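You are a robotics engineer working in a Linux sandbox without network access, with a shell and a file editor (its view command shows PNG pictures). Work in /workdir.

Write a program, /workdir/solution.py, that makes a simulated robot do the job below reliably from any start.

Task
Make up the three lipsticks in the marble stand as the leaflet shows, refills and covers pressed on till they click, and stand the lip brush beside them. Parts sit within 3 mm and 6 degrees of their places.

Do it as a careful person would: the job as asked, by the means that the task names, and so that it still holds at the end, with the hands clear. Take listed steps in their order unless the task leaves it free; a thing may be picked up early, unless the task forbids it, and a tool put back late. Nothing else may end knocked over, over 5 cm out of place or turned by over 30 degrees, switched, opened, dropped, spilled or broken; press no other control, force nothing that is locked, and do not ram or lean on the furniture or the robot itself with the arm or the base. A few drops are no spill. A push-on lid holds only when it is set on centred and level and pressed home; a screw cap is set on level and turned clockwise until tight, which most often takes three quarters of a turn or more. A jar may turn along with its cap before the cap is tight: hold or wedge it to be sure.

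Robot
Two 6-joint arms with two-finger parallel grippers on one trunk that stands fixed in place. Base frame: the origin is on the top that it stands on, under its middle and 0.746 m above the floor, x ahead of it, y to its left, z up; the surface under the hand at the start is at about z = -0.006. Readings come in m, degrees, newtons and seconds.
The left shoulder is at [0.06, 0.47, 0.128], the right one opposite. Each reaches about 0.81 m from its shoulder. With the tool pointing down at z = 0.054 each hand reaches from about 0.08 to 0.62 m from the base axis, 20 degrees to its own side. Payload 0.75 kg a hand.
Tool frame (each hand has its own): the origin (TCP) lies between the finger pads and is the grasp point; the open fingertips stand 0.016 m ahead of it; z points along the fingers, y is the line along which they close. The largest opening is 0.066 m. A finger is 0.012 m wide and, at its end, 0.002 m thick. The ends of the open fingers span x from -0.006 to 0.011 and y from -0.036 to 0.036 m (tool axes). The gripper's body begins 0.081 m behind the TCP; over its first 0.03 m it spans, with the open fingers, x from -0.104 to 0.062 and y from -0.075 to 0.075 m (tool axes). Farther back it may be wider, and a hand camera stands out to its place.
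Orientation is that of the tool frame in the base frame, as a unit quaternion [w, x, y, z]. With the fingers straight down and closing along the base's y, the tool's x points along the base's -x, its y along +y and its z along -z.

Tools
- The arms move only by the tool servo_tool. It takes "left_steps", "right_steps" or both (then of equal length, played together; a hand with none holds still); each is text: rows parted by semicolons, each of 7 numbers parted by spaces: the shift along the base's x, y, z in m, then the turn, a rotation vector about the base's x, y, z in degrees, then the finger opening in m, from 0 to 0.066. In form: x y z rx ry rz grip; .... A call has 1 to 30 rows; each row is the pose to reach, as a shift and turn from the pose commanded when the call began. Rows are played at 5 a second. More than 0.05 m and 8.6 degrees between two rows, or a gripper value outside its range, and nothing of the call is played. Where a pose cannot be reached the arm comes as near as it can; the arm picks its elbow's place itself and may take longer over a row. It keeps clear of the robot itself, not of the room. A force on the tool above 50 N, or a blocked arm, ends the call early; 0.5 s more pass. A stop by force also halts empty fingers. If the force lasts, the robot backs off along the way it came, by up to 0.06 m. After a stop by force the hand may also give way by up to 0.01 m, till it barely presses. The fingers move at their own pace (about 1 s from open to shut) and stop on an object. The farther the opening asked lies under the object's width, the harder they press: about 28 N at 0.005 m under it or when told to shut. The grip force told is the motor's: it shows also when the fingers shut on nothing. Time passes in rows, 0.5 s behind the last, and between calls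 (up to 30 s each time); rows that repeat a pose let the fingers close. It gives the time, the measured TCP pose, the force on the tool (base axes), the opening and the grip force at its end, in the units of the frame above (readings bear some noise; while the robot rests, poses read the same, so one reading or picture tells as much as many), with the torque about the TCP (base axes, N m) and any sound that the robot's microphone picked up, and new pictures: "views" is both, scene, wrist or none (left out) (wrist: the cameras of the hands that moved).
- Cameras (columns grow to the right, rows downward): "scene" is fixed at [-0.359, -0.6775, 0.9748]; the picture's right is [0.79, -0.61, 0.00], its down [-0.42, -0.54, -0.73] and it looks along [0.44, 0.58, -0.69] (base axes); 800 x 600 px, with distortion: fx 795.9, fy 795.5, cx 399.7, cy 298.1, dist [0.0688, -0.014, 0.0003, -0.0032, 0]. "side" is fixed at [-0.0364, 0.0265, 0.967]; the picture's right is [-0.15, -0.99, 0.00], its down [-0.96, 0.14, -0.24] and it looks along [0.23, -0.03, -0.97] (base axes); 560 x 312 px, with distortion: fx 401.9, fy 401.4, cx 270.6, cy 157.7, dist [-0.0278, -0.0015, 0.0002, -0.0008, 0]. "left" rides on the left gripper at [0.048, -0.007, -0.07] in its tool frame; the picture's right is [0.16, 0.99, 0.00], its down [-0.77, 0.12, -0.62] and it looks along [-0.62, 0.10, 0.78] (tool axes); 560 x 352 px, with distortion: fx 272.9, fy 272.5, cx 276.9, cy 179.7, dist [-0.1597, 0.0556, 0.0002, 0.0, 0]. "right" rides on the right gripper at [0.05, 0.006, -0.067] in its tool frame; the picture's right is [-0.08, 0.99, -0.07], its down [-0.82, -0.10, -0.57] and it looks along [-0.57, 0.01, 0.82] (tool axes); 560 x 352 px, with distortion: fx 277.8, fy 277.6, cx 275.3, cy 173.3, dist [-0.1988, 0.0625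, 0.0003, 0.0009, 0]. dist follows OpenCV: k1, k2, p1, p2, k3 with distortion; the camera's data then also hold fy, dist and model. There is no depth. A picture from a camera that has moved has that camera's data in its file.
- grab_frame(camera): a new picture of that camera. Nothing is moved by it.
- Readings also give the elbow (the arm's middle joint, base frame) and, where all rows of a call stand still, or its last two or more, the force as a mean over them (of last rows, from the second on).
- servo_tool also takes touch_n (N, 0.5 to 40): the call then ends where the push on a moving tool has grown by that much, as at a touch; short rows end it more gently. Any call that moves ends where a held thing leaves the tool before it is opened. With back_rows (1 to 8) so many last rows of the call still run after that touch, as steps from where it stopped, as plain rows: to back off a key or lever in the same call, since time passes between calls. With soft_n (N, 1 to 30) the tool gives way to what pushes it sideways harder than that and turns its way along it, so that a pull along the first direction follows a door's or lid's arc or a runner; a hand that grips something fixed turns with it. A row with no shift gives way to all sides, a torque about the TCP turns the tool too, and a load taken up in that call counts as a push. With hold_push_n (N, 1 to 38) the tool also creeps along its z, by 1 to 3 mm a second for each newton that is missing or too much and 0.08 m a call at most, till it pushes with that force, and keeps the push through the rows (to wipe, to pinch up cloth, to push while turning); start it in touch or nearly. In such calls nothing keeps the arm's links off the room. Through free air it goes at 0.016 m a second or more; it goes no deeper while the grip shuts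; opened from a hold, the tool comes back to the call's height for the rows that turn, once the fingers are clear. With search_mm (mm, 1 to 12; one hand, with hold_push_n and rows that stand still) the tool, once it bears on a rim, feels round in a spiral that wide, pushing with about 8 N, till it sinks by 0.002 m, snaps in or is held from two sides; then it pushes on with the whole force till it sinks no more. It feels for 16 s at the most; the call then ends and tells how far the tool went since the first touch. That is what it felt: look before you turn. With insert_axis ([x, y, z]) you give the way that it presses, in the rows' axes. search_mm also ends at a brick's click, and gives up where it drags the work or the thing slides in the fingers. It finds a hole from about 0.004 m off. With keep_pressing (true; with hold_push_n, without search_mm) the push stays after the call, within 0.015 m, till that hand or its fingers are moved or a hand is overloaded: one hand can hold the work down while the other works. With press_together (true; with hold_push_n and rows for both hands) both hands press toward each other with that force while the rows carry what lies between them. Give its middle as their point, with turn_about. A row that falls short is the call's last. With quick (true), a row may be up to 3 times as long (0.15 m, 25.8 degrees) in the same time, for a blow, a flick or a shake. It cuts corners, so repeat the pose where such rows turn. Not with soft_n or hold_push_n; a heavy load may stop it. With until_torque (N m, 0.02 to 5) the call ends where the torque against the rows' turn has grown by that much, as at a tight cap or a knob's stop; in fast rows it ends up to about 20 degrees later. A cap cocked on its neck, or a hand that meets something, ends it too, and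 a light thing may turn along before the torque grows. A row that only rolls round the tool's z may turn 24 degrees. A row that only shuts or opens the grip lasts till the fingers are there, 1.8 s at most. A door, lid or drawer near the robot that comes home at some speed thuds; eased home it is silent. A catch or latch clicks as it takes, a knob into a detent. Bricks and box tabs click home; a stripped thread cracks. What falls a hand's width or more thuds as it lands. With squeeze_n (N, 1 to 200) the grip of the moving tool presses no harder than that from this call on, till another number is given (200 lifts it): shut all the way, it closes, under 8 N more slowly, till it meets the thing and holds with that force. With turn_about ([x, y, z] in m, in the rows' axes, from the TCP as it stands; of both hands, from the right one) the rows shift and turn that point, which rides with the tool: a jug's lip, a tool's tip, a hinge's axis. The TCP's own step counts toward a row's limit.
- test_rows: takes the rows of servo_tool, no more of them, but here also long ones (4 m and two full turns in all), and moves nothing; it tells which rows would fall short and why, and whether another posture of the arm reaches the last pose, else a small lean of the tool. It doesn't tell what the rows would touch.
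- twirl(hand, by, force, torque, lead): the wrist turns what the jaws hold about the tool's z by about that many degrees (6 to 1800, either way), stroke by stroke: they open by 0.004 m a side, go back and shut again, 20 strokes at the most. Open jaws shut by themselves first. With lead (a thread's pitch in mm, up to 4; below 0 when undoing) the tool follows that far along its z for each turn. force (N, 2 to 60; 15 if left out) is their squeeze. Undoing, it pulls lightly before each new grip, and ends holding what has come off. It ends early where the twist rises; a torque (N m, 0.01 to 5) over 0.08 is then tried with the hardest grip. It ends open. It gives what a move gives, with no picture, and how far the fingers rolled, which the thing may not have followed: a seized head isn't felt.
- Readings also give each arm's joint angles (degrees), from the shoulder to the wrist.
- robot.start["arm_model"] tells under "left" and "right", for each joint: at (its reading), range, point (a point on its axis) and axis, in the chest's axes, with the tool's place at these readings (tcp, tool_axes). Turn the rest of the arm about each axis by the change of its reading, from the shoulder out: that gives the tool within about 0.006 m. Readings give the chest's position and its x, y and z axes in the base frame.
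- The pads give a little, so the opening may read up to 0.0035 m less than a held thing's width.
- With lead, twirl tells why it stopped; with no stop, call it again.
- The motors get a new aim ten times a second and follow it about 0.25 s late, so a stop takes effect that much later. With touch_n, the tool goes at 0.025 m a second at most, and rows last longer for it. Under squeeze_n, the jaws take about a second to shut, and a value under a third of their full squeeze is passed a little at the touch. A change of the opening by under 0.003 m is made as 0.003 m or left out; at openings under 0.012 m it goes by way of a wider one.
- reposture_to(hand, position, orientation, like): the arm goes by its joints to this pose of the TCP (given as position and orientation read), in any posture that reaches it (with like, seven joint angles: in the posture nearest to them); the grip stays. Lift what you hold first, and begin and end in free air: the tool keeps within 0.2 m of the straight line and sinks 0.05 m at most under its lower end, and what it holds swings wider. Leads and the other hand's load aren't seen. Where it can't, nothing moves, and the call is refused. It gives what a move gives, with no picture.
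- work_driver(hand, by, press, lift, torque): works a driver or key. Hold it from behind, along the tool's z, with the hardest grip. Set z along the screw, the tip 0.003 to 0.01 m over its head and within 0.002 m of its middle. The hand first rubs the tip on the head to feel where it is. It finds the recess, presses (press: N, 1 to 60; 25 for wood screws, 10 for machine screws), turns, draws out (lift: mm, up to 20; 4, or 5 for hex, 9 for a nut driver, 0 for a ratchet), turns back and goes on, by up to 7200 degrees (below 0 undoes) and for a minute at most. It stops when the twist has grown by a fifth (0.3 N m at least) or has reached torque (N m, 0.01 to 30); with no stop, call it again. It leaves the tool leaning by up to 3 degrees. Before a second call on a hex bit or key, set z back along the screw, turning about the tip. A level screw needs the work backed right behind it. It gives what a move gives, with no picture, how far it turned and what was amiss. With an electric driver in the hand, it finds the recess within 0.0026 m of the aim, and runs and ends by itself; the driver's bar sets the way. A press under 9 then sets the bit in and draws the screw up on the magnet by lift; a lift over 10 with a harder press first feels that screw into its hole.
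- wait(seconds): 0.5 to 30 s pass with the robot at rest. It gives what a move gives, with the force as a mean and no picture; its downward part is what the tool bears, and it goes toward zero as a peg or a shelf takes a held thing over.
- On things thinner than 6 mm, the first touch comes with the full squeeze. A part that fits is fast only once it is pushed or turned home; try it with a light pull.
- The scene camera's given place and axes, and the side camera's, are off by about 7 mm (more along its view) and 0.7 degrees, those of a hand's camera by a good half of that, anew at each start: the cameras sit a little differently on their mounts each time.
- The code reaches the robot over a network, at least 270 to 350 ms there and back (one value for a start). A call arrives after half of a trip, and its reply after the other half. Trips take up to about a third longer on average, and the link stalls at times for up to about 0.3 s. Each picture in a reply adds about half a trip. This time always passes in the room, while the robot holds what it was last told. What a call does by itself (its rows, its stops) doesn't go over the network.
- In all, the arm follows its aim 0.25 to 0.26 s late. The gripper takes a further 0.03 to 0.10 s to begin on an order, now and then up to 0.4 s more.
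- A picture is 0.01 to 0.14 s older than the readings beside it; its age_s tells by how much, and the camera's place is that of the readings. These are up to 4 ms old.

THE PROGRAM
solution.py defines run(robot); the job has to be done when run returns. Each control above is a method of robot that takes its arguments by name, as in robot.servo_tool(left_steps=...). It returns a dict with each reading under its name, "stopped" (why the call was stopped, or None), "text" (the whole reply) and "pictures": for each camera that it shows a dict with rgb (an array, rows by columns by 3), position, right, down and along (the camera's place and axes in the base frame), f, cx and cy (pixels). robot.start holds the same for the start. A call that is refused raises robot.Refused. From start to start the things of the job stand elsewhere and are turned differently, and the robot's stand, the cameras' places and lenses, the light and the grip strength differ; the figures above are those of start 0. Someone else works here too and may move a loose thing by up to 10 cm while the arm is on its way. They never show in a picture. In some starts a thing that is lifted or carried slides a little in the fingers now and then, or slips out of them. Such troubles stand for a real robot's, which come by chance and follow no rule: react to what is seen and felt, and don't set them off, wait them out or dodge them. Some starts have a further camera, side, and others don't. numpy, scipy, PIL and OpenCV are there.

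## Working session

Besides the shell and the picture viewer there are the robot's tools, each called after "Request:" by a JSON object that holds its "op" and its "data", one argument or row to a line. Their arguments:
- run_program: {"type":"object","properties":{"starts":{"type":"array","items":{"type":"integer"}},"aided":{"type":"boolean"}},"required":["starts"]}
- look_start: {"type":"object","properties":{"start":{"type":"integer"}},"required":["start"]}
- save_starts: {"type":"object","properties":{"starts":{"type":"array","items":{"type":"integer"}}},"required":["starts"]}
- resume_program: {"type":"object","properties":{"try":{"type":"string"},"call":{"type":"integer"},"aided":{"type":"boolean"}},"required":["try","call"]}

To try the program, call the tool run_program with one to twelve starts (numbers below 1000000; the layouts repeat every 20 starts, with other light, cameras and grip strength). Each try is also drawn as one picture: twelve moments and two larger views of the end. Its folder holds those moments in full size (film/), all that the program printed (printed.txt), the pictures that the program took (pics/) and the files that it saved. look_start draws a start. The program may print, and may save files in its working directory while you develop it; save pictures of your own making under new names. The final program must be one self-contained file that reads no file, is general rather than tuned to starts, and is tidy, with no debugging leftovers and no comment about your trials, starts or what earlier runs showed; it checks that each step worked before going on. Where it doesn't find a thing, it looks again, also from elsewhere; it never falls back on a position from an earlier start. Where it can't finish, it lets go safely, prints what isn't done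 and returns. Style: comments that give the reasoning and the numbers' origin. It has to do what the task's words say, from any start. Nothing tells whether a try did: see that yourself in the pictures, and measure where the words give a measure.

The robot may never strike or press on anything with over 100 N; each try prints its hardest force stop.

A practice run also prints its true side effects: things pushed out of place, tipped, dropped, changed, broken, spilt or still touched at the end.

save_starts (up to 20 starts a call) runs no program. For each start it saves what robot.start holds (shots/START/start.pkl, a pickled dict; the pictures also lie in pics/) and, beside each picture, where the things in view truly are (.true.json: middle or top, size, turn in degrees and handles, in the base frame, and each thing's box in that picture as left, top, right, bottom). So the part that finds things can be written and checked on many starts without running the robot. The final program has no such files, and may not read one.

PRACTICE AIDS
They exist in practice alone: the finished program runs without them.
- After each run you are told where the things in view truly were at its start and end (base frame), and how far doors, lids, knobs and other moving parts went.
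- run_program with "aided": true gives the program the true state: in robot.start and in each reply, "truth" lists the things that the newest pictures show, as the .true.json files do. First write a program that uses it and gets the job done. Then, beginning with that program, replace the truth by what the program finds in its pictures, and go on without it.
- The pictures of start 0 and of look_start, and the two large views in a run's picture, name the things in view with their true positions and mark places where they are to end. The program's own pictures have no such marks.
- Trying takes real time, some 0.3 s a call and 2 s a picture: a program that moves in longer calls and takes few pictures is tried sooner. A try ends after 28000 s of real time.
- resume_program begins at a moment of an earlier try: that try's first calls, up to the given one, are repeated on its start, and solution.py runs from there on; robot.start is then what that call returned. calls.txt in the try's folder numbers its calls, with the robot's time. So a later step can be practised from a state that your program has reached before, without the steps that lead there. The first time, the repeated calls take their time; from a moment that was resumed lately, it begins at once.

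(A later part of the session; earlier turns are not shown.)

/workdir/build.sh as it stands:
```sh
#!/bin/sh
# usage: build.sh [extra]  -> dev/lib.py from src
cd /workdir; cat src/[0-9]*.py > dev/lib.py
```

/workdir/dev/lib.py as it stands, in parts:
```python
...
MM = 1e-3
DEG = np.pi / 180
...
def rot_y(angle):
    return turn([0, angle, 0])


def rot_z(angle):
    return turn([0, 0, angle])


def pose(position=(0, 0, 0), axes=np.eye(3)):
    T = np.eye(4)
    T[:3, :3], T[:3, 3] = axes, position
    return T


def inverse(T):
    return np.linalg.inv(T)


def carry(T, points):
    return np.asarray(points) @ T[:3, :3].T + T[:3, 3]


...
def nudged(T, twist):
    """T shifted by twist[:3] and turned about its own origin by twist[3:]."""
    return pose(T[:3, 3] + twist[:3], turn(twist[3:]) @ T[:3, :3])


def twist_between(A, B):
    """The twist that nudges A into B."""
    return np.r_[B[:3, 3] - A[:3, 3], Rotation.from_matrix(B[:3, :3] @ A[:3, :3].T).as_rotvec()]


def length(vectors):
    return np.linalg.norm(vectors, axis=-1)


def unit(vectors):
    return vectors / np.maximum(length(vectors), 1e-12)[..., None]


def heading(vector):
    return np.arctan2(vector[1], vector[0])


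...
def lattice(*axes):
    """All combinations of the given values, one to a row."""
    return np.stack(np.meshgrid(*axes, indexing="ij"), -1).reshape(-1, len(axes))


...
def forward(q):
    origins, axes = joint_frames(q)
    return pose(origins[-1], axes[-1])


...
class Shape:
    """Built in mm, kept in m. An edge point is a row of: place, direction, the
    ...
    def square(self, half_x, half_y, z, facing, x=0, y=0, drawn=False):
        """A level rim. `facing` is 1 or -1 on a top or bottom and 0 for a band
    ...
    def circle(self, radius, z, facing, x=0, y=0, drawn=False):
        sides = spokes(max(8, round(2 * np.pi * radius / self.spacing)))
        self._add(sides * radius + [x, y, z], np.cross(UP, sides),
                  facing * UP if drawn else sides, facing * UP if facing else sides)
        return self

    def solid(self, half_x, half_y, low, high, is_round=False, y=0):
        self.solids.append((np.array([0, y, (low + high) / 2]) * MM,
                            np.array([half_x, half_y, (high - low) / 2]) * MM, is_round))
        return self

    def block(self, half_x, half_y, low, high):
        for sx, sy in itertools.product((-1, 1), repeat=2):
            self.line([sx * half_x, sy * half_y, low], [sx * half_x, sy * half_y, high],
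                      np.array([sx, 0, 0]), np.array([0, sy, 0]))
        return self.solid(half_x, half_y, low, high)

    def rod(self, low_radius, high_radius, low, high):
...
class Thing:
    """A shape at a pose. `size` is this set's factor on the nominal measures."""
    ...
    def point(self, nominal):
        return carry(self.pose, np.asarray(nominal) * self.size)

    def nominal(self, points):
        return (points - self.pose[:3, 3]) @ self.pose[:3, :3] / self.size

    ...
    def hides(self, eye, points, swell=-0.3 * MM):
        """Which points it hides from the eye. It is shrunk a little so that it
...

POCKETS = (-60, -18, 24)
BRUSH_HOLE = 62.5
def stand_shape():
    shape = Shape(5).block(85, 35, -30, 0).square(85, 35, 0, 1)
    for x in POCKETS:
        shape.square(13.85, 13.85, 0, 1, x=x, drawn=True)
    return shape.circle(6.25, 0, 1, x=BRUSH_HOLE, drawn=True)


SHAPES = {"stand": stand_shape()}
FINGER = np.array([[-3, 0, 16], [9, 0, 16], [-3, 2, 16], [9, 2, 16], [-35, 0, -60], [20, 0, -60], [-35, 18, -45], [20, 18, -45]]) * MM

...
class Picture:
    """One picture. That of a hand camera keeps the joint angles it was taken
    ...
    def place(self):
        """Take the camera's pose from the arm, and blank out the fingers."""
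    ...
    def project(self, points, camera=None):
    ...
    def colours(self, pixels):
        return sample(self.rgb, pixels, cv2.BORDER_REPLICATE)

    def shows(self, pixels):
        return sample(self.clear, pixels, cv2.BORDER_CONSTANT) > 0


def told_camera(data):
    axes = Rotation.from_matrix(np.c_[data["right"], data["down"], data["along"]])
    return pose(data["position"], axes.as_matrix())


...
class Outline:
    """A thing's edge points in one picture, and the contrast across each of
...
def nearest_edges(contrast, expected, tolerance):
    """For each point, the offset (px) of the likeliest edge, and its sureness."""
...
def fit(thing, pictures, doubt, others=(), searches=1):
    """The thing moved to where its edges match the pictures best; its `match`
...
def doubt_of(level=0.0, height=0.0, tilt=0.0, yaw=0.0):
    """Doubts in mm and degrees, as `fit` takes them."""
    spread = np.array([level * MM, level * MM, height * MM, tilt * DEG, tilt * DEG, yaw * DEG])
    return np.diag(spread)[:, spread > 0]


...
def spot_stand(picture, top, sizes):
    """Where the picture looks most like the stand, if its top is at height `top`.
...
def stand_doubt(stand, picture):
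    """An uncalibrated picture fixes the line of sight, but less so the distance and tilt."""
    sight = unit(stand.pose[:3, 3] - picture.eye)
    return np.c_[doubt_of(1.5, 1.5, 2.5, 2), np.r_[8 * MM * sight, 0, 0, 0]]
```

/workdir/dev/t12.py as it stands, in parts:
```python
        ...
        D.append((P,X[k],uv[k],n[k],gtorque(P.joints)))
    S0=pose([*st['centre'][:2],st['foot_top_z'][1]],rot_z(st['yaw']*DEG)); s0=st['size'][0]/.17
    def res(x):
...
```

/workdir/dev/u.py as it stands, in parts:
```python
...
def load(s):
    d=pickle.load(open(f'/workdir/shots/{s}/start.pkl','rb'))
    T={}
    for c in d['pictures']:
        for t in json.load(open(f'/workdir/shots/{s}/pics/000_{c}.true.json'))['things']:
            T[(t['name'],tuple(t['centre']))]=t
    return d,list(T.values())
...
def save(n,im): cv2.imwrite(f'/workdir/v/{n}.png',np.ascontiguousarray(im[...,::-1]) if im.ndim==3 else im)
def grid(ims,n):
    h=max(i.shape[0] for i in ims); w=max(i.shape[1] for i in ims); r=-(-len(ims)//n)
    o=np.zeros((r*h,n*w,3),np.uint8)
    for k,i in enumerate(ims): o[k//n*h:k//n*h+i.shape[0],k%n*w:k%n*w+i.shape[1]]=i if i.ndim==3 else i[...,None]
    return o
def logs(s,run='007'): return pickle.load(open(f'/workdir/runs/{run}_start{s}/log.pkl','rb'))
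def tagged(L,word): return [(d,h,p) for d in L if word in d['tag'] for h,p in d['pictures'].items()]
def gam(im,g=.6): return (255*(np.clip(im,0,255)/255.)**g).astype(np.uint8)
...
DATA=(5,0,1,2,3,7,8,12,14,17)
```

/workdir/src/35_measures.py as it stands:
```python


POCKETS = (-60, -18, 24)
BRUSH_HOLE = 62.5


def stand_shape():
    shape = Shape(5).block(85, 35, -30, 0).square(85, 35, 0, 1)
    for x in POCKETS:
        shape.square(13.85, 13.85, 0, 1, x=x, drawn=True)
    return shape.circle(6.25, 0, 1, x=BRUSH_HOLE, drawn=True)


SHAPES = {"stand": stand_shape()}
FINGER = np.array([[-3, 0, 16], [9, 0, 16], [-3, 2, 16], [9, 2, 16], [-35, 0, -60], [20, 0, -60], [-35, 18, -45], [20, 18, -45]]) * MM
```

```bash
cd /workdir && cat > src/55_calibration.py <<'EOF'


# ---------------------------------------------------------------------------
# Calibration. The hands truly lie degrees off their readings, but steadily so:
# each arm learns its errors from pictures of the stand taken from all sides.
# ---------------------------------------------------------------------------

# How far each unknown may be off, after the robot's description.
CALIBRATION_DOUBT = np.r_[
    [2.5 * DEG] * 6,                                # the joints' zeros
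    [5 * MM] * 3, [0.4 * DEG] * 3,                  # the camera on its bracket
    [2 * MM] * 3, [0.5 * DEG] * 3,                  # the arm's foot
    [30 * MM] * 3, 5 * DEG, 0.05]                   # the stand's place, yaw and size


def calibrate(arm, sightings, stand, stand_known):
    """Set the arm's errors from (picture, stand as fitted in it alone) pairs.
    Returns the stand, and by how many pixels each picture still misses it."""
    marks = []
    for picture, seen in sightings:
        outline = Outline(seen, picture, (), 4)
        offsets, weights = nearest_edges(outline.contrast, np.zeros(len(outline.pixels)), 1.2)
        on_top = (weights > 0.3) & (outline.nominal[:, 2] == 0)
        pixels = outline.pixels + outline.across * offsets[:, None]
        marks.append((picture, outline.nominal[on_top], pixels[on_top], outline.across[on_top]))

    def apply(amounts):
        errors = amounts * CALIBRATION_DOUBT
        arm.zeros = errors[:6]
        arm.mount = nudged(arm.told_mount, errors[6:12])
        arm.foot = nudged(pose(arm.shoulder), errors[12:18])
        if stand_known:
            return stand
        return Thing("stand", nudged(stand.pose, np.r_[errors[18:21], 0, 0, errors[21]]),
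                     stand.size + errors[22])

    def misses(amounts):
        placed = apply(amounts)
        return [((picture.project(placed.point(nominal), arm.tool_at(picture.joints) @ arm.mount)
                  - pixels) * across).sum(1) for picture, nominal, pixels, across in marks]

    def cost(amounts):
        # Misses of over half a pixel weigh less, so that a wrong picture stands out.
        off = np.concatenate(misses(amounts))
        return np.r_[2 * off / (1 + (off / 0.5) ** 2) ** 0.3, amounts]

    best = least_squares(cost, 0 * CALIBRATION_DOUBT, ftol=1e-4, max_nfev=60).x
    return apply(best), np.array([np.percentile(abs(off), 75) for off in misses(best)])
EOF
cat > src/60_arm.py <<'EOF'


# ---------------------------------------------------------------------------
# An arm
# ---------------------------------------------------------------------------

class Arm:
    def __init__(self, robot, side):
        self.robot, self.side = robot, side
        model, chest = robot.start["arm_model"][side], np.round(robot.start["chest position"], 3)
        self.shoulder = chest + model["point"][1]
        tool_axes = Rotation.from_matrix(np.transpose(model["tool_axes"])).as_matrix()
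        self.told_mount = (inverse(pose(chest + model["tcp"], tool_axes))
                           @ told_camera(robot.start["pictures"][side]))
        self.zeros, self.mount, self.foot = np.zeros(6), self.told_mount, pose(self.shoulder)
        self.gap = 0.066

    def tool_at(self, joints):
        return self.foot @ forward(joints + self.zeros)
EOF
./build.sh; cat >> dev/u.py <<'EOF'
class Stub:
    def __init__(s,st): s.start=st
def draw(p,things,z=1,others=(),box=None,g=1):
    from lib import Outline
    im=cv2.resize(gam(p.rgb,g),None,fx=z,fy=z,interpolation=cv2.INTER_CUBIC)
    cs,_=cv2.findContours(cv2.resize(1-p.clear,None,fx=z,fy=z),cv2.RETR_LIST,1); cv2.drawContours(im,cs,-1,(255,0,255))
    for t in things:
        for u in Outline(t,p,[o for o in others if o is not t],2).pixels: cv2.circle(im,tuple(int(round((v+.5)*z-.5)) for v in u),int(z>2),(0,255,0),-1)
    if box is not None:
        c=(p.project(box[0])+.5)*z-.5; im=cv2.getRectSubPix(im,(box[1],box[1]),tuple(float(round(v)) for v in c))
    return im
def world(s):
    """calibrated arms, stand and all hand pictures of data run s"""
    import lib
    L=logs(s); cal,S,size=pickle.load(open(f'/tmp/cal{s}.pkl','rb')); arms={h:lib.Arm(Stub(L[0]),h) for h in cal}; P=[]
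    for h,a in arms.items(): a.zeros,a.mount,a.foot=cal[h]
    for d in L:
        for h,p in d['pictures'].items():
            if h in arms: arms[h].gap=d[h+'_finger_gap']; P.append(lib.Picture(p,arms[h])); P[-1].tag=d['tag']; P[-1].raw=p['rgb']
    return arms,lib.Thing('stand',S,size),P
EOF
cat > dev/t13.py <<'EOF'
from u import *
from lib import *
import time
for s in DATA:
    L=logs(s); st=[t for t in load(s)[1] if 'marble' in t['name']][0]; cal={}; stand=None
    for h in ('right','left'):
        a=Arm(Stub(L[0]),h); P=[Picture(p,a) for d,_,p in tagged(L,'over '+h)+tagged(L,'cal '+h)]
        known=stand is not None
        if not known: stand=spot_stand(P[0],.024,(.94,1,1.06)); stand.pose[:3,:3]=rot_z(heading(stand.pose[:3,0]))
        S=[(p,spot_stand(p,stand.pose[2,3],[stand.size])) for p in P]; S=[x for x in S if x[1].match>.45]; t0=time.time()
        while True:
            f,m=calibrate(a,S,stand,known)
            if m.max()<1: break
            print('drop',m.round(1)); S.pop(m.argmax())
        stand=f; cal[h]=a.zeros,a.mount,a.foot
        print(s,h[0],len(S),'miss %.2f %.2f'%(m.mean(),m.max()),np.degrees(a.zeros).round(1),(twist_between(a.told_mount,a.mount)/np.repeat([MM,DEG],3)).round(1),(twist_between(pose(a.shoulder),a.foot)/np.repeat([MM,DEG],3)).round(1),'%.1fs'%(time.time()-t0))
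    print('   stand err',((stand.pose[:3,3]-[*st['centre'][:2],st['foot_top_z'][1]])*1e3).round(1),'%.1f'%(stand.size*170-st['size'][0]*1e3))
    pickle.dump((cal,stand.pose,stand.size),open(f'/tmp/cal{s}.pkl','wb'))
EOF
cd dev; export OMP_NUM_THREADS=1 OPENBLAS_NUM_THREADS=1; time python t13.py
```

```text
5 r 10 miss 0.71 0.87 [ 0.3 -0.4 -0.1  0.5 -1.2  2.4] [-6.8  1.6  7.3  0.5 -0.2  0. ] [-0.  -0.1  0.   0.1  0.4  0. ] 0.3s
5 l 10 miss 0.69 0.80 [ 0.5  0.4 -0.3 -0.6  0.   0.4] [-0.6  1.3 -1.1  0.2 -0.3  0. ] [-3.2  1.3  1.3  0.  -0.2  0. ] 0.2s
   stand err [0.5 1.  1.5] -0.4
0 r 10 miss 0.64 0.81 [ 1.7  0.2 -0.2 -3.6 -0.9  2.2] [-1.8 -2.1  2.4  0.2  0.3  0.1] [-0.1  0.  -0.  -0.2 -0.4  0.1] 0.3s
0 l 10 miss 0.71 1.00 [-0.6  0.4  0.1  3.   1.3 -0. ] [-2.9 -0.9  0.5 -0.3 -0.3  0. ] [ 2.1 -3.8  1.6  0.  -0.5 -0. ] 0.3s
   stand err [-1.6 -0.6  2.5] 0.3
drop [1.  0.3 0.7 0.9 0.5 0.6 0.4 0.3 0.8 0.8]
1 r 9 miss 0.59 0.86 [-0.4 -0.1 -0.1  1.4  1.7  0.8] [-0.  -1.7  9.2 -0.3 -0.2  0. ] [ 0.   0.   0.  -0.3 -0.1 -0. ] 0.5s
1 l 10 miss 0.70 0.93 [-0.7 -0.6  0.2  1.1  0.2  0.2] [ -0.8  -5.  -10.6   0.2   0.3   0. ] [-1.1  1.3 -0.  -0.   0.2 -0. ] 0.2s
   stand err [-4.5  1.7  0.7] -1.4
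2 r 9 miss 0.67 0.91 [-0.5 -0.3 -0.2  0.5 -1.3 -1.2] [-0.4  4.2 -5.3 -0.2 -0.2 -0.1] [ 0.  -0.1 -0.  -0.2  0.1 -0. ] 0.2s
2 l 10 miss 0.78 0.95 [-0.4  0.3 -0.   1.4 -0.1  1.2] [-3.1 -3.6  6.  -0.3 -0.2  0.1] [ 9.2 -1.6  2.5 -0.2  0.2 -0. ] 0.3s
   stand err [ 9.1 -1.1  1.3] -1.4
drop [0.7 0.5 0.5 1.1 1.  0.5 1.  0.6 0.8 1. ]
drop [0.8 0.5 0.5 0.9 0.6 1.1 0.6 0.8 1. ]
3 r 8 miss 0.69 0.95 [-0.8 -0.1  0.1  2.   1.3 -0.5] [-3.1 -1.9 -1.8 -0.5  0.  -0. ] [ 0.1  0.  -0.  -0.4 -0.1 -0. ] 0.8s
drop [ 0.7  0.9  1.   0.5  1.   0.7  0.7  0.7 67.2]
drop [0.7 0.9 1.  0.5 1.  0.7 0.7 0.7]
3 l 7 miss 0.74 0.99 [-1.7  1.  -0.6  4.7  0.2 -0.1] [-3.2 -3.7  5.9 -0.   0.   0. ] [-3.1 -3.8 -0.5  0.1 -0.4 -0.1] 0.7s
   stand err [-4.   0.2 -1.7] -0.6
7 r 10 miss 0.73 0.88 [-1.9 -0.8 -0.1  4.8 -0.5 -0.6] [-5.2  4.6  4.4  0.7 -0.1 -0. ] [ 0.1 -0.1 -0.  -0.4  0.2 -0.1] 0.3s
7 l 9 miss 0.57 0.90 [-0.7  0.3 -0.2  1.5 -2.8 -1.2] [-3.7  2.2  5.8  0.  -0.1 -0. ] [-0.7  3.9 -0.8  0.1 -0.1 -0. ] 0.2s
   stand err [ 8.5  3.6 -1.5] 0.1
drop [0.8 0.6 0.4 0.6 0.5 0.8 0.4 1.2 0.7]
8 r 8 miss 0.60 0.86 [ 0.8  0.1 -0.2 -2.5  0.   1.3] [-0.9  7.6  0.1 -0.1 -0.2 -0. ] [-0.   0.  -0.  -0.1 -0.3  0. ] 0.5s
8 l 10 miss 0.60 0.96 [-0.4  0.4 -0.1  1.  -0.  -0.5] [ 2.2  1.  -4.2 -0.3 -0.2 -0. ] [ 0.7 -3.1  2.6  0.1 -0.2 -0. ] 0.2s
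   stand err [-0.1 -1.9  1.5] 0.2
drop [1.1 0.4 0.4 0.8 0.9 0.3 0.4 0.5 0.5 0.6]
12 r 9 miss 0.54 0.88 [ 1.  -0.   0.2 -2.6 -1.9  0.8] [ 0.1 -0.8  0.5  0.  -0.1  0. ] [-0.1 -0.   0.  -0.1 -0.2  0. ] 0.6s
12 l 9 miss 0.70 0.83 [ 1.6 -0.1 -0.5 -3.   1.3 -0.1] [ 2.7 -3.3  2.9 -0.6 -0.1  0. ] [1.5 1.2 2.8 0.2 0.6 0.1] 0.2s
   stand err [ 4.1 -1.6  0. ] -0.8
14 r 10 miss 0.59 0.75 [ 0.4 -0.1 -0.2 -1.4  1.2  1.1] [-1.9  4.4  2.1 -0.1  0.5  0. ] [-0.   0.1 -0.  -0.1  0.1  0. ] 0.2s
drop [0.6 0.4 1.1 0.8 0.6 0.9 1.3 0.5 1. ]
drop [0.6 0.5 1.1 0.7 0.6 0.8 0.5 0.7]
14 l 7 miss 0.62 0.87 [-0.8  0.5  0.1  3.6  2.7  0.1] [ 3.3  2.6 -5.6 -0.3  0.  -0. ] [ 4.5 -2.9  4.7  0.5 -0.5 -0. ] 0.7s
   stand err [-4.  -0.1  0.5] -0.1
17 r 10 miss 0.57 0.89 [-0.2 -0.4 -0.1 -2.3 -0.7 -4.3] [-1.9  0.6 -0.3 -0.  -0.2 -0.1] [-0.1  0.   0.  -0.2  0.2 -0. ] 0.3s
17 l 10 miss 0.73 0.98 [-1.6  0.4 -0.1  3.3 -0.2  0.5] [ 6.9 -1.9 -6.4 -0.2 -0.4  0. ] [14.9 -3.7  1.4 -0.1 -0.1 -0.1] 0.3s
   stand err [10.2 -2.   1.5] -0.8
real	0m41.628s
user	0m40.810s
sys	0m0.664s
```

```bash
cd /workdir && cat > src/55_calibration.py <<'EOF'


# ---------------------------------------------------------------------------
# Calibration. The hands truly lie degrees off their readings, but steadily so:
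# the arms learn their errors from pictures of the stand taken from all sides.
# ---------------------------------------------------------------------------

# How far each unknown may be off, after the robot's description.
ARM_DOUBT = np.r_[[2.5 * DEG] * 6,                  # the joints' zeros
                  [5 * MM] * 3, [0.4 * DEG] * 3,    # the camera on its bracket
                  [2 * MM] * 3, [0.5 * DEG] * 3]    # the arm's foot
STAND_DOUBT = np.r_[[100 * MM] * 3, 10 * DEG, 0.1]  # its place, yaw and size


def calibrate(arms, sightings, stand):
    """Set the arms' errors from (picture, stand as fitted in it alone) pairs.
    Returns the stand, and by how many pixels each picture still misses it."""
    marks = []
    for picture, seen in sightings:
        outline = Outline(seen, picture, (), 4)
        offsets, weights = nearest_edges(outline.contrast, np.zeros(len(outline.pixels)), 1.2)
        # The top's outer border is its one crisp edge; the pockets are chamfered.
        crisp = (weights > 0.3) & (outline.nominal[:, 2] == 0) & (
            (abs(outline.nominal[:, :2]) / MM > np.subtract(STAND_HALF, 1)).any(1))
        pixels = outline.pixels + outline.across * offsets[:, None]
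        marks.append((picture, outline.nominal[crisp], pixels[crisp], outline.across[crisp]))

    def apply(amounts):
        for arm, errors in zip(arms, amounts[5:].reshape(len(arms), -1) * ARM_DOUBT):
            arm.zeros = errors[:6]
            arm.mount = nudged(arm.told_mount, errors[6:12])
            arm.foot = nudged(pose(arm.shoulder), errors[12:])
        *shift, yaw, growth = amounts[:5] * STAND_DOUBT
        return Thing("stand", nudged(stand.pose, np.r_[shift, 0, 0, yaw]), stand.size + growth)

    def misses(amounts):
        placed = apply(amounts)
        return [((p.project(placed.point(nominal), p.arm.tool_at(p.joints) @ p.arm.mount) - pixels)
                 * across).sum(1) for p, nominal, pixels, across in marks]

    def cost(amounts):
        # Misses of over half a pixel weigh less, so that a wrong picture stands out.
        off = np.concatenate(misses(amounts))
        return np.r_[2 * off / (1 + (off / 0.5) ** 2) ** 0.3, amounts]

    start = np.zeros(len(STAND_DOUBT) + len(arms) * len(ARM_DOUBT))
    best = least_squares(cost, start, ftol=1e-4, max_nfev=60).x
    return apply(best), np.array([np.percentile(np.r_[abs(off), 9], 75) for off in misses(best)])
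EOF
sed -i 's/^POCKETS = /STAND_HALF = (85, 35)\nPOCKETS = /' src/35_measures.py; ./build.sh
cat > dev/t13.py <<'EOF'
from u import *
from lib import *
import time
for s in DATA:
    L=logs(s); st=[t for t in load(s)[1] if 'marble' in t['name']][0]
    arms=[Arm(Stub(L[0]),h) for h in ('right','left')]
    P=[Picture(p,a) for a in arms for d,_,p in tagged(L,'over '+a.side)+tagged(L,'cal '+a.side)]
    stand=spot_stand(P[0],.024,(.94,1,1.06)); stand.pose[:3,:3]=rot_z(heading(stand.pose[:3,0]))
    S=[(p,spot_stand(p,stand.pose[2,3],[stand.size])) for p in P]; S=[x for x in S if x[1].match>.45]; t0=time.time()
    while True:
        f,m=calibrate(arms,S,stand)
        if m.max()<1: break
        print('drop',m.max().round(1)); S.pop(m.argmax())
    for p in P: p.place()
    S=[(p,fit(f,[p],stand_doubt(f,p)/3,searches=0)) for p in P]; S=[x for x in S if x[1].match>.45]
    stand,m=calibrate(arms,S,f)
    print(s,len(S),'miss %.2f %.2f'%(m.mean(),m.max()),'stand err',((stand.pose[:3,3]-[*st['centre'][:2],st['foot_top_z'][1]])*1e3).round(1),'%.1f'%(stand.size*170-st['size'][0]*1e3),'%.1fs'%(time.time()-t0),*[(twist_between(pose(a.shoulder),a.foot)/np.repeat([MM,DEG],3)).round(1) for a in arms])
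    pickle.dump(({a.side:(a.zeros,a.mount,a.foot) for a in arms},stand.pose,stand.size),open(f'/tmp/cal{s}.pkl','wb'))
EOF
cd dev; export OMP_NUM_THREADS=1 OPENBLAS_NUM_THREADS=1; time python t13.py
cat > t14.py <<'EOF'
from u import *
from lib import *
# fingers' inner faces, seen by the own camera, on the plane y=gap/2
def lines(im,xs,zs,step):
    im=im.copy()
    for k,x in enumerate(xs):
        if abs(x/step-round(x/step))<1e-6: im[::3,k]=(255,255,0) if abs(x)<1e-6 else (0,200,255)
    for k,x in enumerate(zs):
        if abs(x/step-round(x/step))<1e-6: im[k,::3]=(255,255,0) if abs(x)<1e-6 else (0,200,255)
    return im
if __name__=='__main__':
  ims=[]
  xs=np.arange(-15,20,.2); zs=np.arange(-15,25,.2)
  for s in DATA:
    arms,S,P=world(s)
    for h in arms:
        p=[p for p in P if p.tag=='survey '+h][0]; T=p.arm.tool_at(p.joints)
        for g in (-1,1):
            X=lattice(zs,[g*p.gap*500],xs)[:,::-1]*MM
            ims.append(lines(gam(p.colours(p.project(carry(T,X))).reshape(len(zs),-1,3),.5),xs,zs,5))
  ims=[ims[i*4+j] for j in range(4) for i in range(10)]
  save('a',grid(ims,10))
  arms,S,P=world(5); L=logs(5); ims=[]
  xs=np.arange(-120,100,.5); zs=np.arange(-220,30,.5)
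  for k,((d,_,_),p) in enumerate(zip(tagged(L,'other'),[p for p in P if 'other' in p.tag])):
    a=d['left_joint angles']; T=arms['left'].tool_at(np.radians([-a[0],a[1],a[3],-a[4],a[5],-a[6]]))
    print(k,carry(inverse(T),p.eye),d['left_finger_gap'])
    if k in (1,3): continue
    X=(lattice(zs,[0],xs) if k in (2,5) else lattice(zs,xs,[0]))[:,::-1]*MM
    ims.append(lines(gam(p.colours(p.project(carry(T,X))).reshape(len(zs),-1,3),.5),xs,zs,20))
  save('b',grid(ims,4))
EOF
python t14.py
```

```text
5 20 miss 0.21 0.30 stand err [ 2.4 -0.3  0.5] -0.2 1.8s [-0.  -0.6 -0.2  0.1  0.4  0. ] [ 0.   0.6  0.2  0.  -0.3  0. ]
0 20 miss 0.29 0.48 stand err [-1.8  1.5  1. ] 0.5 2.1s [-0.1  2.2 -0.7 -0.3 -0.5  0.1] [ 0.1 -2.2  0.7  0.  -0.5 -0. ]
1 20 miss 0.27 0.75 stand err [-4.9  1.1  0.3] -0.3 1.9s [ 0.  -1.   0.3 -0.4 -0.2 -0. ] [-0.   1.  -0.3 -0.   0.2 -0. ]
2 19 miss 0.23 0.44 stand err [ 3.2  1.7 -0.1] 0.1 1.7s [-0.  -0.1 -0.9 -0.2  0.1  0. ] [ 0.   0.1  0.9 -0.2  0.2 -0. ]
drop 71.1
3 20 miss 0.25 0.40 stand err [-2.1  1.9 -1.3] 0.3 3.1s [ 0.1  1.6  0.6 -0.4  0.1 -0. ] [-0.1 -1.6 -0.6  0.2 -0.4 -0.1]
drop 100.4
drop 84.7
drop 73.5
7 20 miss 0.30 0.57 stand err [ 8.6  1.8 -1.4] 0.2 5.0s [ 0.1 -1.6  0.3 -0.4  0.2 -0.1] [-0.1  1.6 -0.3  0.2 -0.  -0. ]
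8 19 miss 0.24 0.35 stand err [ 0.2 -0.5 -0.5] -0.1 2.2s [-0.   1.8 -1.1 -0.3 -0.3  0. ] [ 0.  -1.8  1.1  0.1 -0.3 -0. ]
12 19 miss 0.27 0.56 stand err [ 3.2 -2.  -2.1] -0.0 1.9s [-0.1 -0.4 -1.2 -0.2 -0.1  0. ] [0.1 0.4 1.2 0.3 0.6 0.1]
drop 1.6
14 19 miss 0.34 1.47 stand err [-4.6  1.3 -1.6] 0.2 3.1s [-0.   1.6 -1.5 -0.3 -0.   0. ] [ 0.  -1.6  1.5 -0.2 -0.8 -0. ]
17 20 miss 0.26 0.47 stand err [1.9 1.4 0.6] -0.4 2.3s [ 0.   1.7 -0.6 -0.3  0.2  0. ] [-0.  -1.7  0.6  0.3 -0.1 -0. ]
0 [-0.1989 -0.0305  0.0396] 0.0244
1 [-0.1228 -0.1652  0.0406] 0.0244
2 [ 0.0298 -0.2033  0.0409] 0.0244
3 [ 0.1658 -0.1245  0.0397] 0.0244
4 [ 0.207  -0.0249  0.0392] 0.0244
5 [-0.0307  0.2075  0.0383] 0.0244
real	0m58.209s
user	0m57.218s
sys	0m0.877s
```

View /workdir/v/a.png

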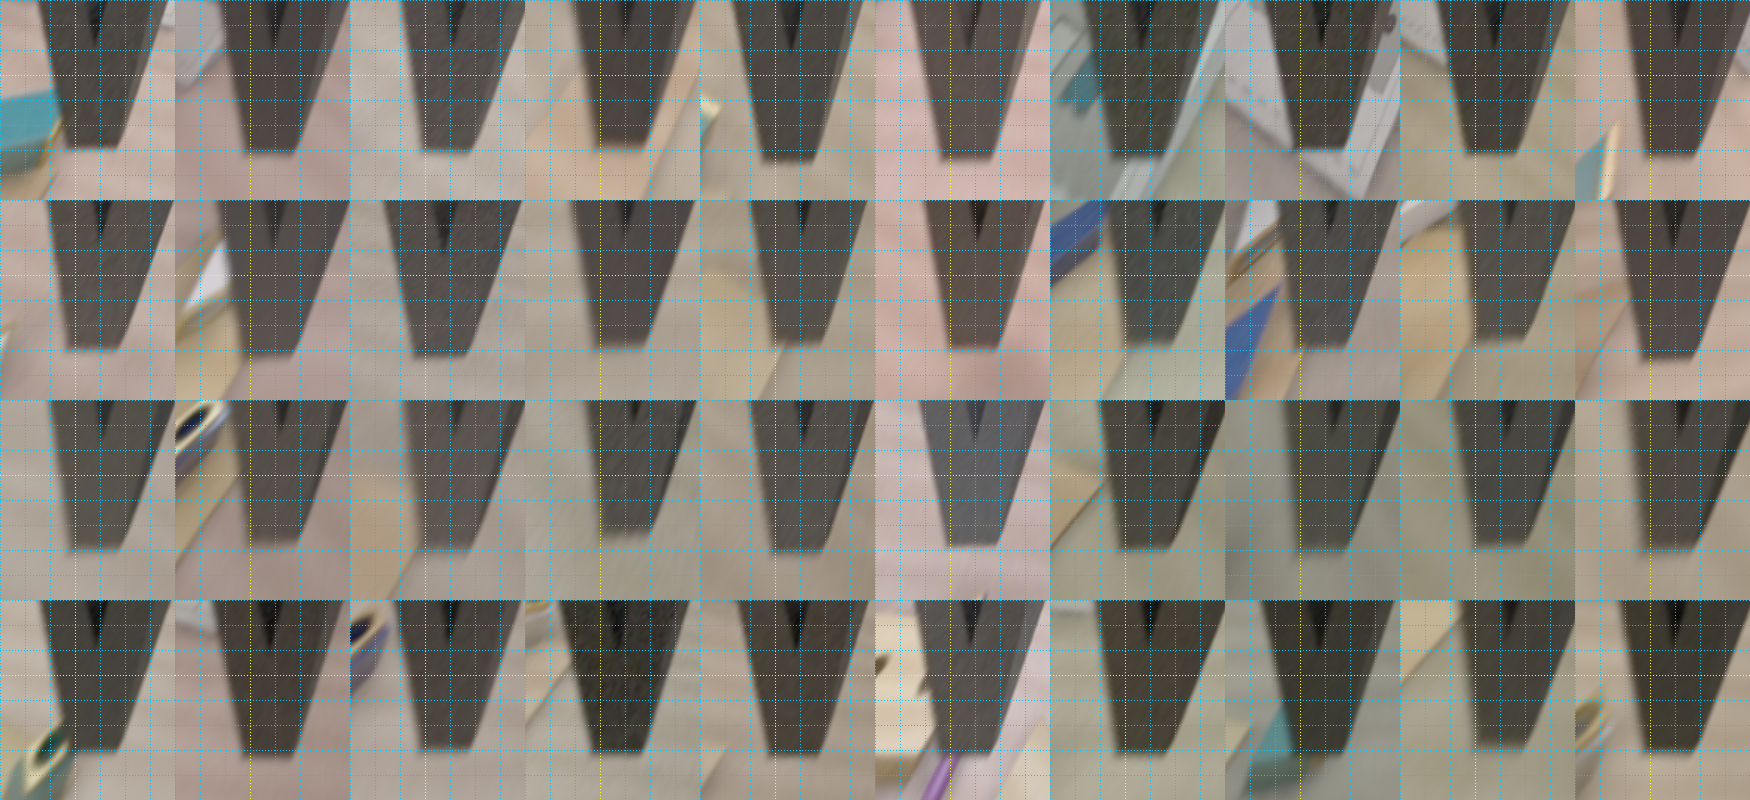

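View /workdir/v/b.png

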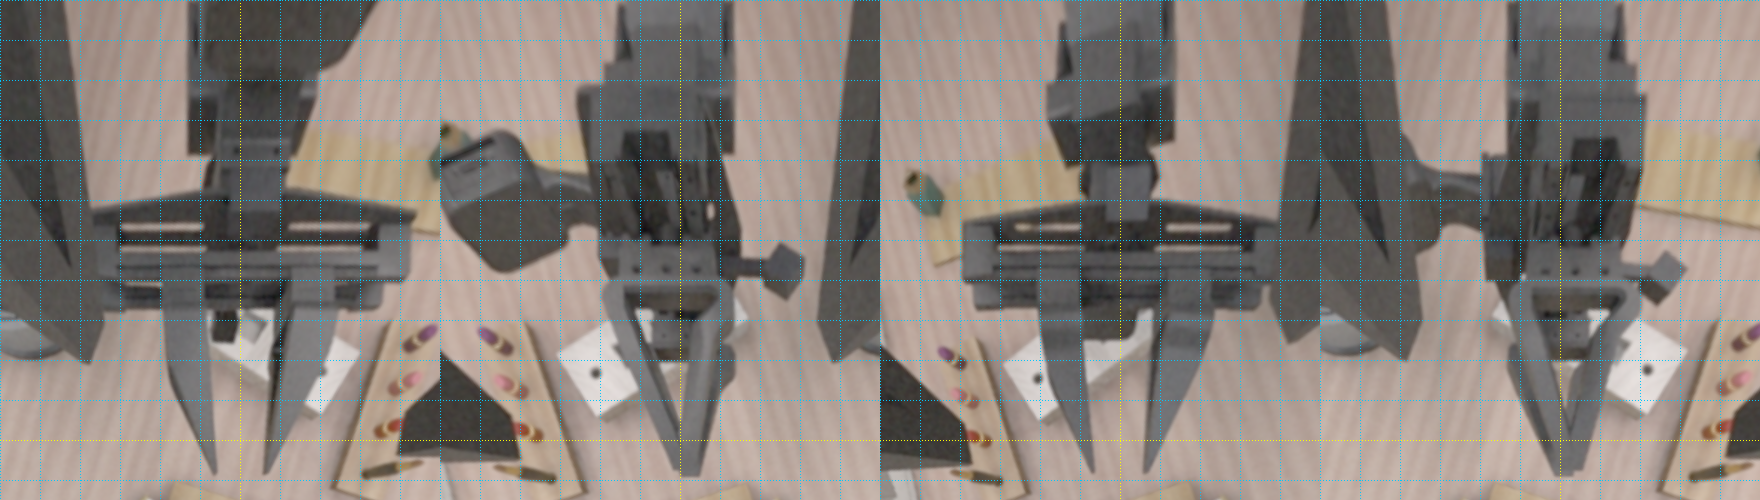

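```bash
cd /workdir && python - <<'EOF'
s=open('src/35_measures.py').read()
s=s[:s.index('FINGER =')]+'''
# A finger's cross-sections, as the other hand's camera shows them (tool axes, mm):
# z, x from and to, y from and to (beyond half the opening).
FINGER_SECTIONS = np.array([[15.5, -1, 9, 0, 1.5], [-33, -20, 22, 3.5, 23], [-52, -27, 27, 5, 26],
                            [-80, -24, 24, 6, 26]])
FINGER = np.concatenate([lattice(s[1:3], s[3:5], s[:1]) for s in FINGER_SECTIONS]) * MM
'''
open('src/35_measures.py','w').write(s)
EOF
./build.sh; cd dev; cat > t15.py <<'EOF'
from u import *
from lib import *
import warnings; warnings.simplefilter('ignore')
ims=[]
for s in (14,2,7,17):
    arms,S,P=world(s); table=S.pose[2,3]-.03*S.size
    xs,ys=np.arange(.5,.03,-.0015),np.arange(.33,-.3,-.0015); X=lattice(xs,ys,[table+.012]); C=[]; W=[]
    for p in P:
        if 'finger' in p.tag: continue
        uv=p.project(X); c=p.colours(uv); ok=p.shows(uv)&~S.hides(p.eye,X)&(unit(p.eye-X)[:,2]>.5); c[~ok]=np.nan; C.append(c)
        uv=p.project(S.point(lattice(np.arange(-80,80,5),[-28,-22,22,28],[0])*MM)); k=p.shows(uv)
        if k.sum()>20: W.append(np.median(p.colours(uv)[k],0))
    print(s,np.percentile(W,[0,50,100],axis=0).round().tolist())
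    ims.append(np.nan_to_num(np.nanmedian(C,0)).reshape(len(xs),-1,3).astype(np.uint8))
save('a',np.concatenate([grid(ims,4),grid([draw(P[k],[S]) for k in (5,-2,-1)],3)]))
EOF
python t15.py
```

```text
14 [[126.0, 128.0, 123.0], [146.0, 150.0, 144.0], [162.0, 170.0, 165.0]]
2 [[115.0, 109.0, 114.0], [131.0, 129.0, 133.0], [151.0, 149.0, 152.0]]
7 [[173.0, 159.0, 165.0], [198.0, 186.0, 197.0], [241.0, 243.0, 254.0]]
17 [[128.0, 124.0, 123.0], [149.0, 144.0, 143.0], [165.0, 163.0, 156.0]]
```

View /workdir/v/a.png

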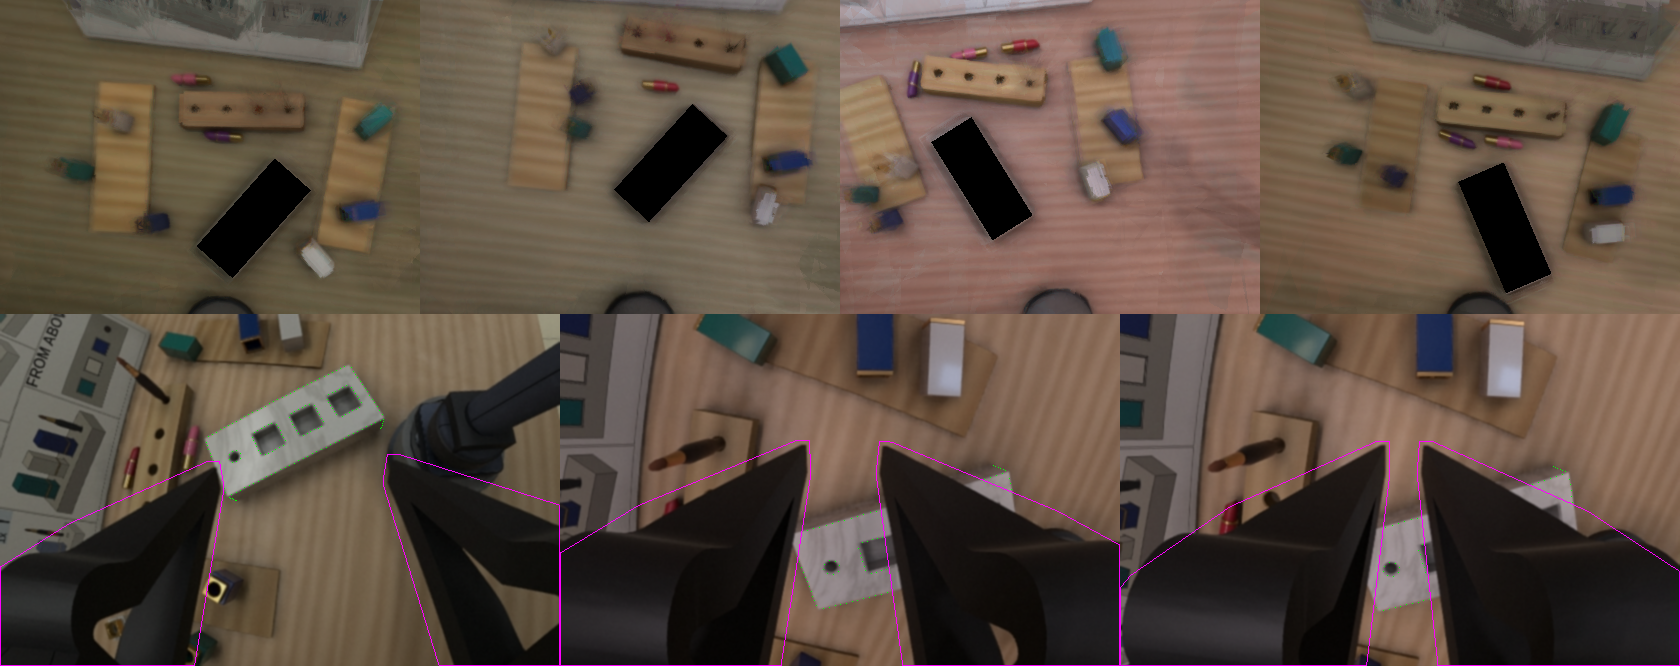

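```bash
cd /workdir && python - <<'EOF'
s=open('src/35_measures.py').read()
s=s.replace('SHAPES = {"stand": stand_shape()}','''def case_shape():
    return (Shape(2.5).block(12, 12, -19.5, 10.5).square(12, 12, -19.5, -1).square(12, 12, 10.5, 1)
            .block(9.5, 9.5, 10.5, 19.5).square(9.5, 9.5, 10.5, 0).square(9.5, 9.5, 19.5, 1)
            .circle(6.5, 19.5, 1, drawn=True))


def cover_shape():
    return (Shape(2.5).block(12, 12, -26, 26).square(12, 12, 26, 1).square(12, 12, -26, -1)
            .square(12, 12, -22.5, 0).square(10, 10, -26, -1, drawn=True))


def refill_shape():
    return (Shape(2).rod(5.5, 5.5, -27.5, -7.5).circle(5.5, -27.5, -1).rod(7.5, 7.5, -7.5, 11).circle(7.5, -7.5, -1)
            .circle(7.5, 11, 1).rod(6, 6, 11, 21).solid(4, 4, 21, 27.5, is_round=True))


SHAPES = {"stand": stand_shape(), "case": case_shape(), "cover": cover_shape(), "refill": refill_shape()}''')
open('src/35_measures.py','w').write(s)
EOF
./build.sh; cd dev; cat > t16.py <<'EOF'
from u import *
from lib import *
# reference poses: truth-initialised fits
for s in DATA:
    arms,S,P=world(s); T=load(s)[1]; st=[t for t in T if 'marble' in t['name']][0]; off=S.pose[:3,3]-[*st['centre'][:2],st['foot_top_z'][1]]; out=[]; line=''
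    for t in T:
        kind=t['name'].split()[-1]
        if kind not in ('case','cover','refill'): continue
        c=t['centre']+off
        V=sorted([p for p in P if p.shows(p.project(c+lattice([-.015,.015],[-.015,.015],[0]))).all() and unit(p.eye-c)[2]>.5],key=lambda p:length(p.eye-c))[:8]
        if t['tilt']>45: H=[rot_z((t['yaw']+f)*DEG)@rot_y(90*DEG) for f in (0,90,180,270)]
        else: H=[rot_z((t['yaw']+f)*DEG)@rot_y(t['tilt']*DEG)@rot_z(-f*DEG) for f in (range(0,360,45) if t['tilt'] else [0])]
        F=sorted([fit(Thing(kind,pose(c,R),S.size),V,doubt_of(2,1,4 if kind!='refill' else 1,3),[S],2) for R in H],key=lambda f:-f.match); f=F[0]
        out.append((kind,f.pose)); line+=' %s%d %.2f%s e%.0f'%(kind[:2],len(V),f.match,'/%.2f'%F[1].match if t['tilt']>45 else '',length(f.pose[:3,3]-c)*1e3)
    print(s,line); pickle.dump(out,open(f'/tmp/ref{s}.pkl','wb'))
EOF
time python t16.py; cat > t17.py <<'EOF'
from t14 import *
ims={'case':[],'cover':[],'refill':[]}
xs=np.arange(-18,18,.25); zs=np.arange(35,-35,-.25)
for s in DATA:
    arms,S,P=world(s)
    for kind,T in pickle.load(open(f'/tmp/ref{s}.pkl','rb')):
        t=Thing(kind,T,S.size)
        for p in P:
            e=t.nominal(p.eye); a=heading(e)
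            if kind!='refill': a=round(a/(np.pi/2))*np.pi/2
            X=(lattice(zs,xs,[dict(refill=0,case=11,cover=12)[kind]])[:,::-1]*MM)@rot_z(a).T; uv=p.project(t.point(X))
            if not p.shows(uv[::37]).all(): continue
            q=(unit(e)@rot_z(a)[:,0])**(8 if kind=='refill' else 2)/length(e)*p.focal[0]
            ims[kind].append((q,s,lines(gam(p.colours(uv).reshape(len(zs),-1,3),.7),xs,zs,5 if kind!='x' else 5)))
save('a',grid([i for k in ims for q,s,i in sorted(ims[k],key=lambda x:-x[0])[:11]],11))
EOF
python t17.py
```

```text
5  ca8 0.58 e1 ca8 0.42 e0 ca8 0.62 e1 re8 0.54 e2 co8 0.68/0.60 e2 re8 0.59 e3 co8 0.65/0.57 e2 re8 0.64 e3 co8 0.60/0.26 e2
0  ca8 0.46 e2 ca8 0.43 e2 ca8 0.51 e2 re8 0.32/0.31 e3 co8 0.15/0.14 e4 re8 0.52 e5 co8 0.60/0.53 e3 re8 0.50 e4 co8 0.51/0.46 e3
1  ca8 0.55 e3 ca8 0.44 e2 ca8 0.48 e1 re8 0.32/0.31 e5 co8 0.57/0.47 e2 re8 0.43/0.43 e1 co8 0.50/0.46 e3 re8 0.42/0.38 e2 co8 0.45/0.34 e1
2  ca8 0.47 e2 ca8 0.33 e2 ca8 0.48 e1 re8 0.46/0.44 e3 co8 0.57/0.50 e1 re8 0.49 e1 co8 0.55/0.51 e1 re8 0.42 e3 co8 0.25/0.24 e2
3  ca8 0.61 e1 ca8 0.62/0.42 e2 ca8 0.60 e2 re8 0.53 e3 co8 0.62/0.53 e1 re8 0.58 e3 co8 0.67/0.59 e1 re8 0.41/0.38 e2 co8 0.62/0.55 e1
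7  ca8 0.58 e1 ca8 0.47 e1 ca8 0.58 e1 re8 0.37/0.31 e5 co8 0.59/0.51 e3 re8 0.47/0.44 e2 co8 0.64/0.57 e3 re8 0.59/0.54 e3 co8 0.57/0.48 e3
8  ca8 0.58 e1 ca8 0.42 e1 ca8 0.57 e0 re8 0.51/0.51 e1 co8 0.22/0.21 e1 re8 0.46 e3 co8 0.53/0.50 e1 re8 0.55 e3 co7 0.60/0.52 e1
12  ca8 0.51 e2 ca8 0.39 e3 ca6 0.46/0.28 e3 re8 0.48 e3 co8 0.56/0.52 e1 re8 0.42/0.39 e4 co8 0.61/0.53 e1 re8 0.34/0.34 e6 co8 0.58/0.50 e2
14  ca8 0.50 e1 ca8 0.36 e2 ca8 0.42 e1 re8 0.37/0.36 e3 co8 0.61/0.54 e1 re8 0.53 e2 co8 0.63/0.57 e1 re8 0.42/0.40 e3 co8 0.59/0.51 e2
17  ca8 0.53 e1 ca8 0.40 e1 ca8 0.53 e0 re8 0.55/0.50 e2 co8 0.61/0.50 e2 re8 0.54/0.50 e3 co8 0.58/0.51 e1 re8 0.34/0.31 e4 co8 0.62/0.60 e1
real	0m16.594s
user	0m32.399s
sys	0m0.274s
```

View /workdir/v/a.png

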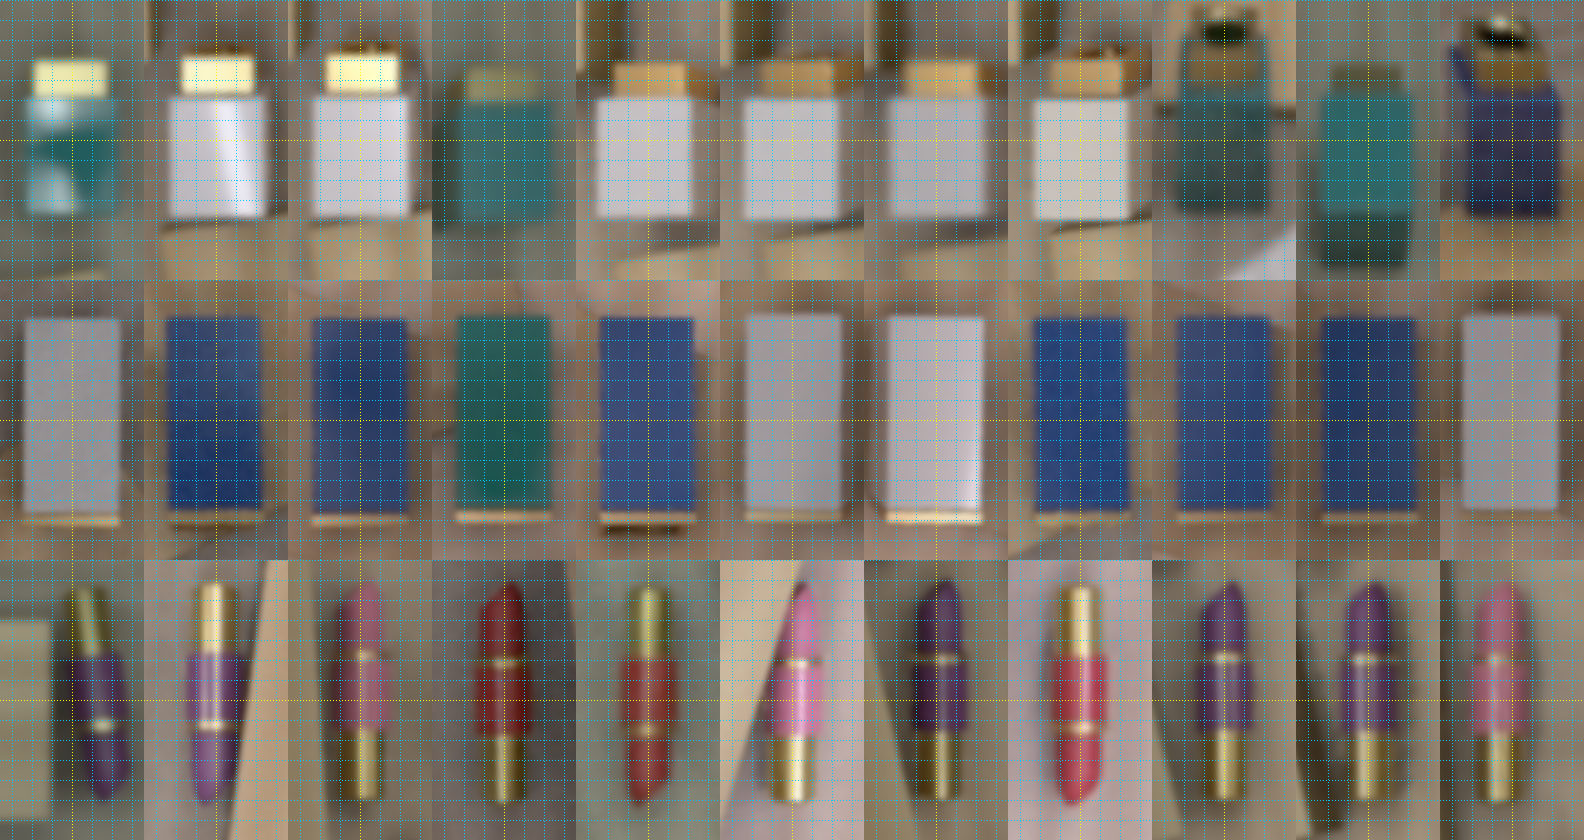

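```bash
cd /workdir/dev; cat > t18.py <<'EOF'
from u import *
from lib import *
def whites(arms,S,P):
    for a in arms.values():
        W=[]
        for p in P:
            uv=p.project(S.point(lattice(np.arange(-80,80,5),[-28,-22,22,28],[0])*MM)); k=p.shows(uv)
            if p.arm is a and 'cal' in p.tag: W.append(np.median(p.colours(uv)[k],0))
        W=np.array(W); a.white=np.median(W,0); a.wsd=np.log(W[:,[0,2]]/W[:,[1]]).std(0)
def chroma(c,w): l=np.log(c/w+.04); return l[...,[0,2]]-l[...,[1]]
if __name__=='__main__':
  ims=[]
  for s in DATA:
    arms,S,P=world(s); whites(arms,S,P); print(s,[(a.white.round().tolist(),a.wsd.round(3).tolist()) for a in arms.values()][0])
    im=np.full((340,340,3),255,np.uint8); im[::17,::2]=200; im[::2,::17]=200; im[204]=0; im[:,136]=0; table=S.pose[2,3]-.03*S.size
    put=lambda c,col,r: cv2.circle(im,(int(136+c[0]*170),int(204-c[1]*170)),r,col,-1)
    for p in P:
        if p.tag[:3] not in('cal','sur','ove'): continue
        uv=p.project(lattice(np.arange(.1,.35,.03),[-.29,-.26,.26,.22],[table]))
        for c in p.colours(uv)[p.shows(uv)]: put(chroma(c,p.arm.white),(230,180,0),0)
    for kind,T in pickle.load(open(f'/tmp/ref{s}.pkl','rb')):
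        t=Thing(kind,T,S.size); C=[]
        for p in P:
            if p.tag[:3] not in('cal','sur','ove'): continue
            uv=p.project(t.point([[0,0,-.014 if kind=='case' else 0]]))
            if p.shows(uv)[0] and (kind!='case' or abs(unit(t.nominal(p.eye))[2])<.88): C.append(p.colours(uv)[0]/p.arm.white)
        m=np.median(C,0); col=(m/m.max())**2*200
        if length(chroma(m,1))<.35: col=(0,0,0) if kind=='case' else (140,140,140)
        for c in C: put(chroma(c,1),tuple(int(v) for v in col),1)
    ims.append(im)
  save('a',grid(ims,5))
EOF
python t18.py
```

```text
5 ([171.0, 161.0, 156.0], [0.006000000052154064, 0.003000000026077032])
0 ([157.0, 148.0, 154.0], [0.004000000189989805, 0.008999999612569809])
1 ([168.0, 164.0, 168.0], [0.003000000026077032, 0.0020000000949949026])
2 ([135.0, 128.0, 135.0], [0.003000000026077032, 0.004999999888241291])
3 ([166.0, 162.0, 156.0], [0.004000000189989805, 0.004999999888241291])
7 ([191.0, 177.0, 188.0], [0.004000000189989805, 0.006000000052154064])
8 ([131.0, 139.0, 139.0], [0.003000000026077032, 0.004999999888241291])
12 ([133.0, 130.0, 132.0], [0.0020000000949949026, 0.013000000268220901])
14 ([146.0, 142.0, 138.0], [0.004000000189989805, 0.003000000026077032])
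17 ([152.0, 142.0, 146.0], [0.004999999888241291, 0.004000000189989805])
```

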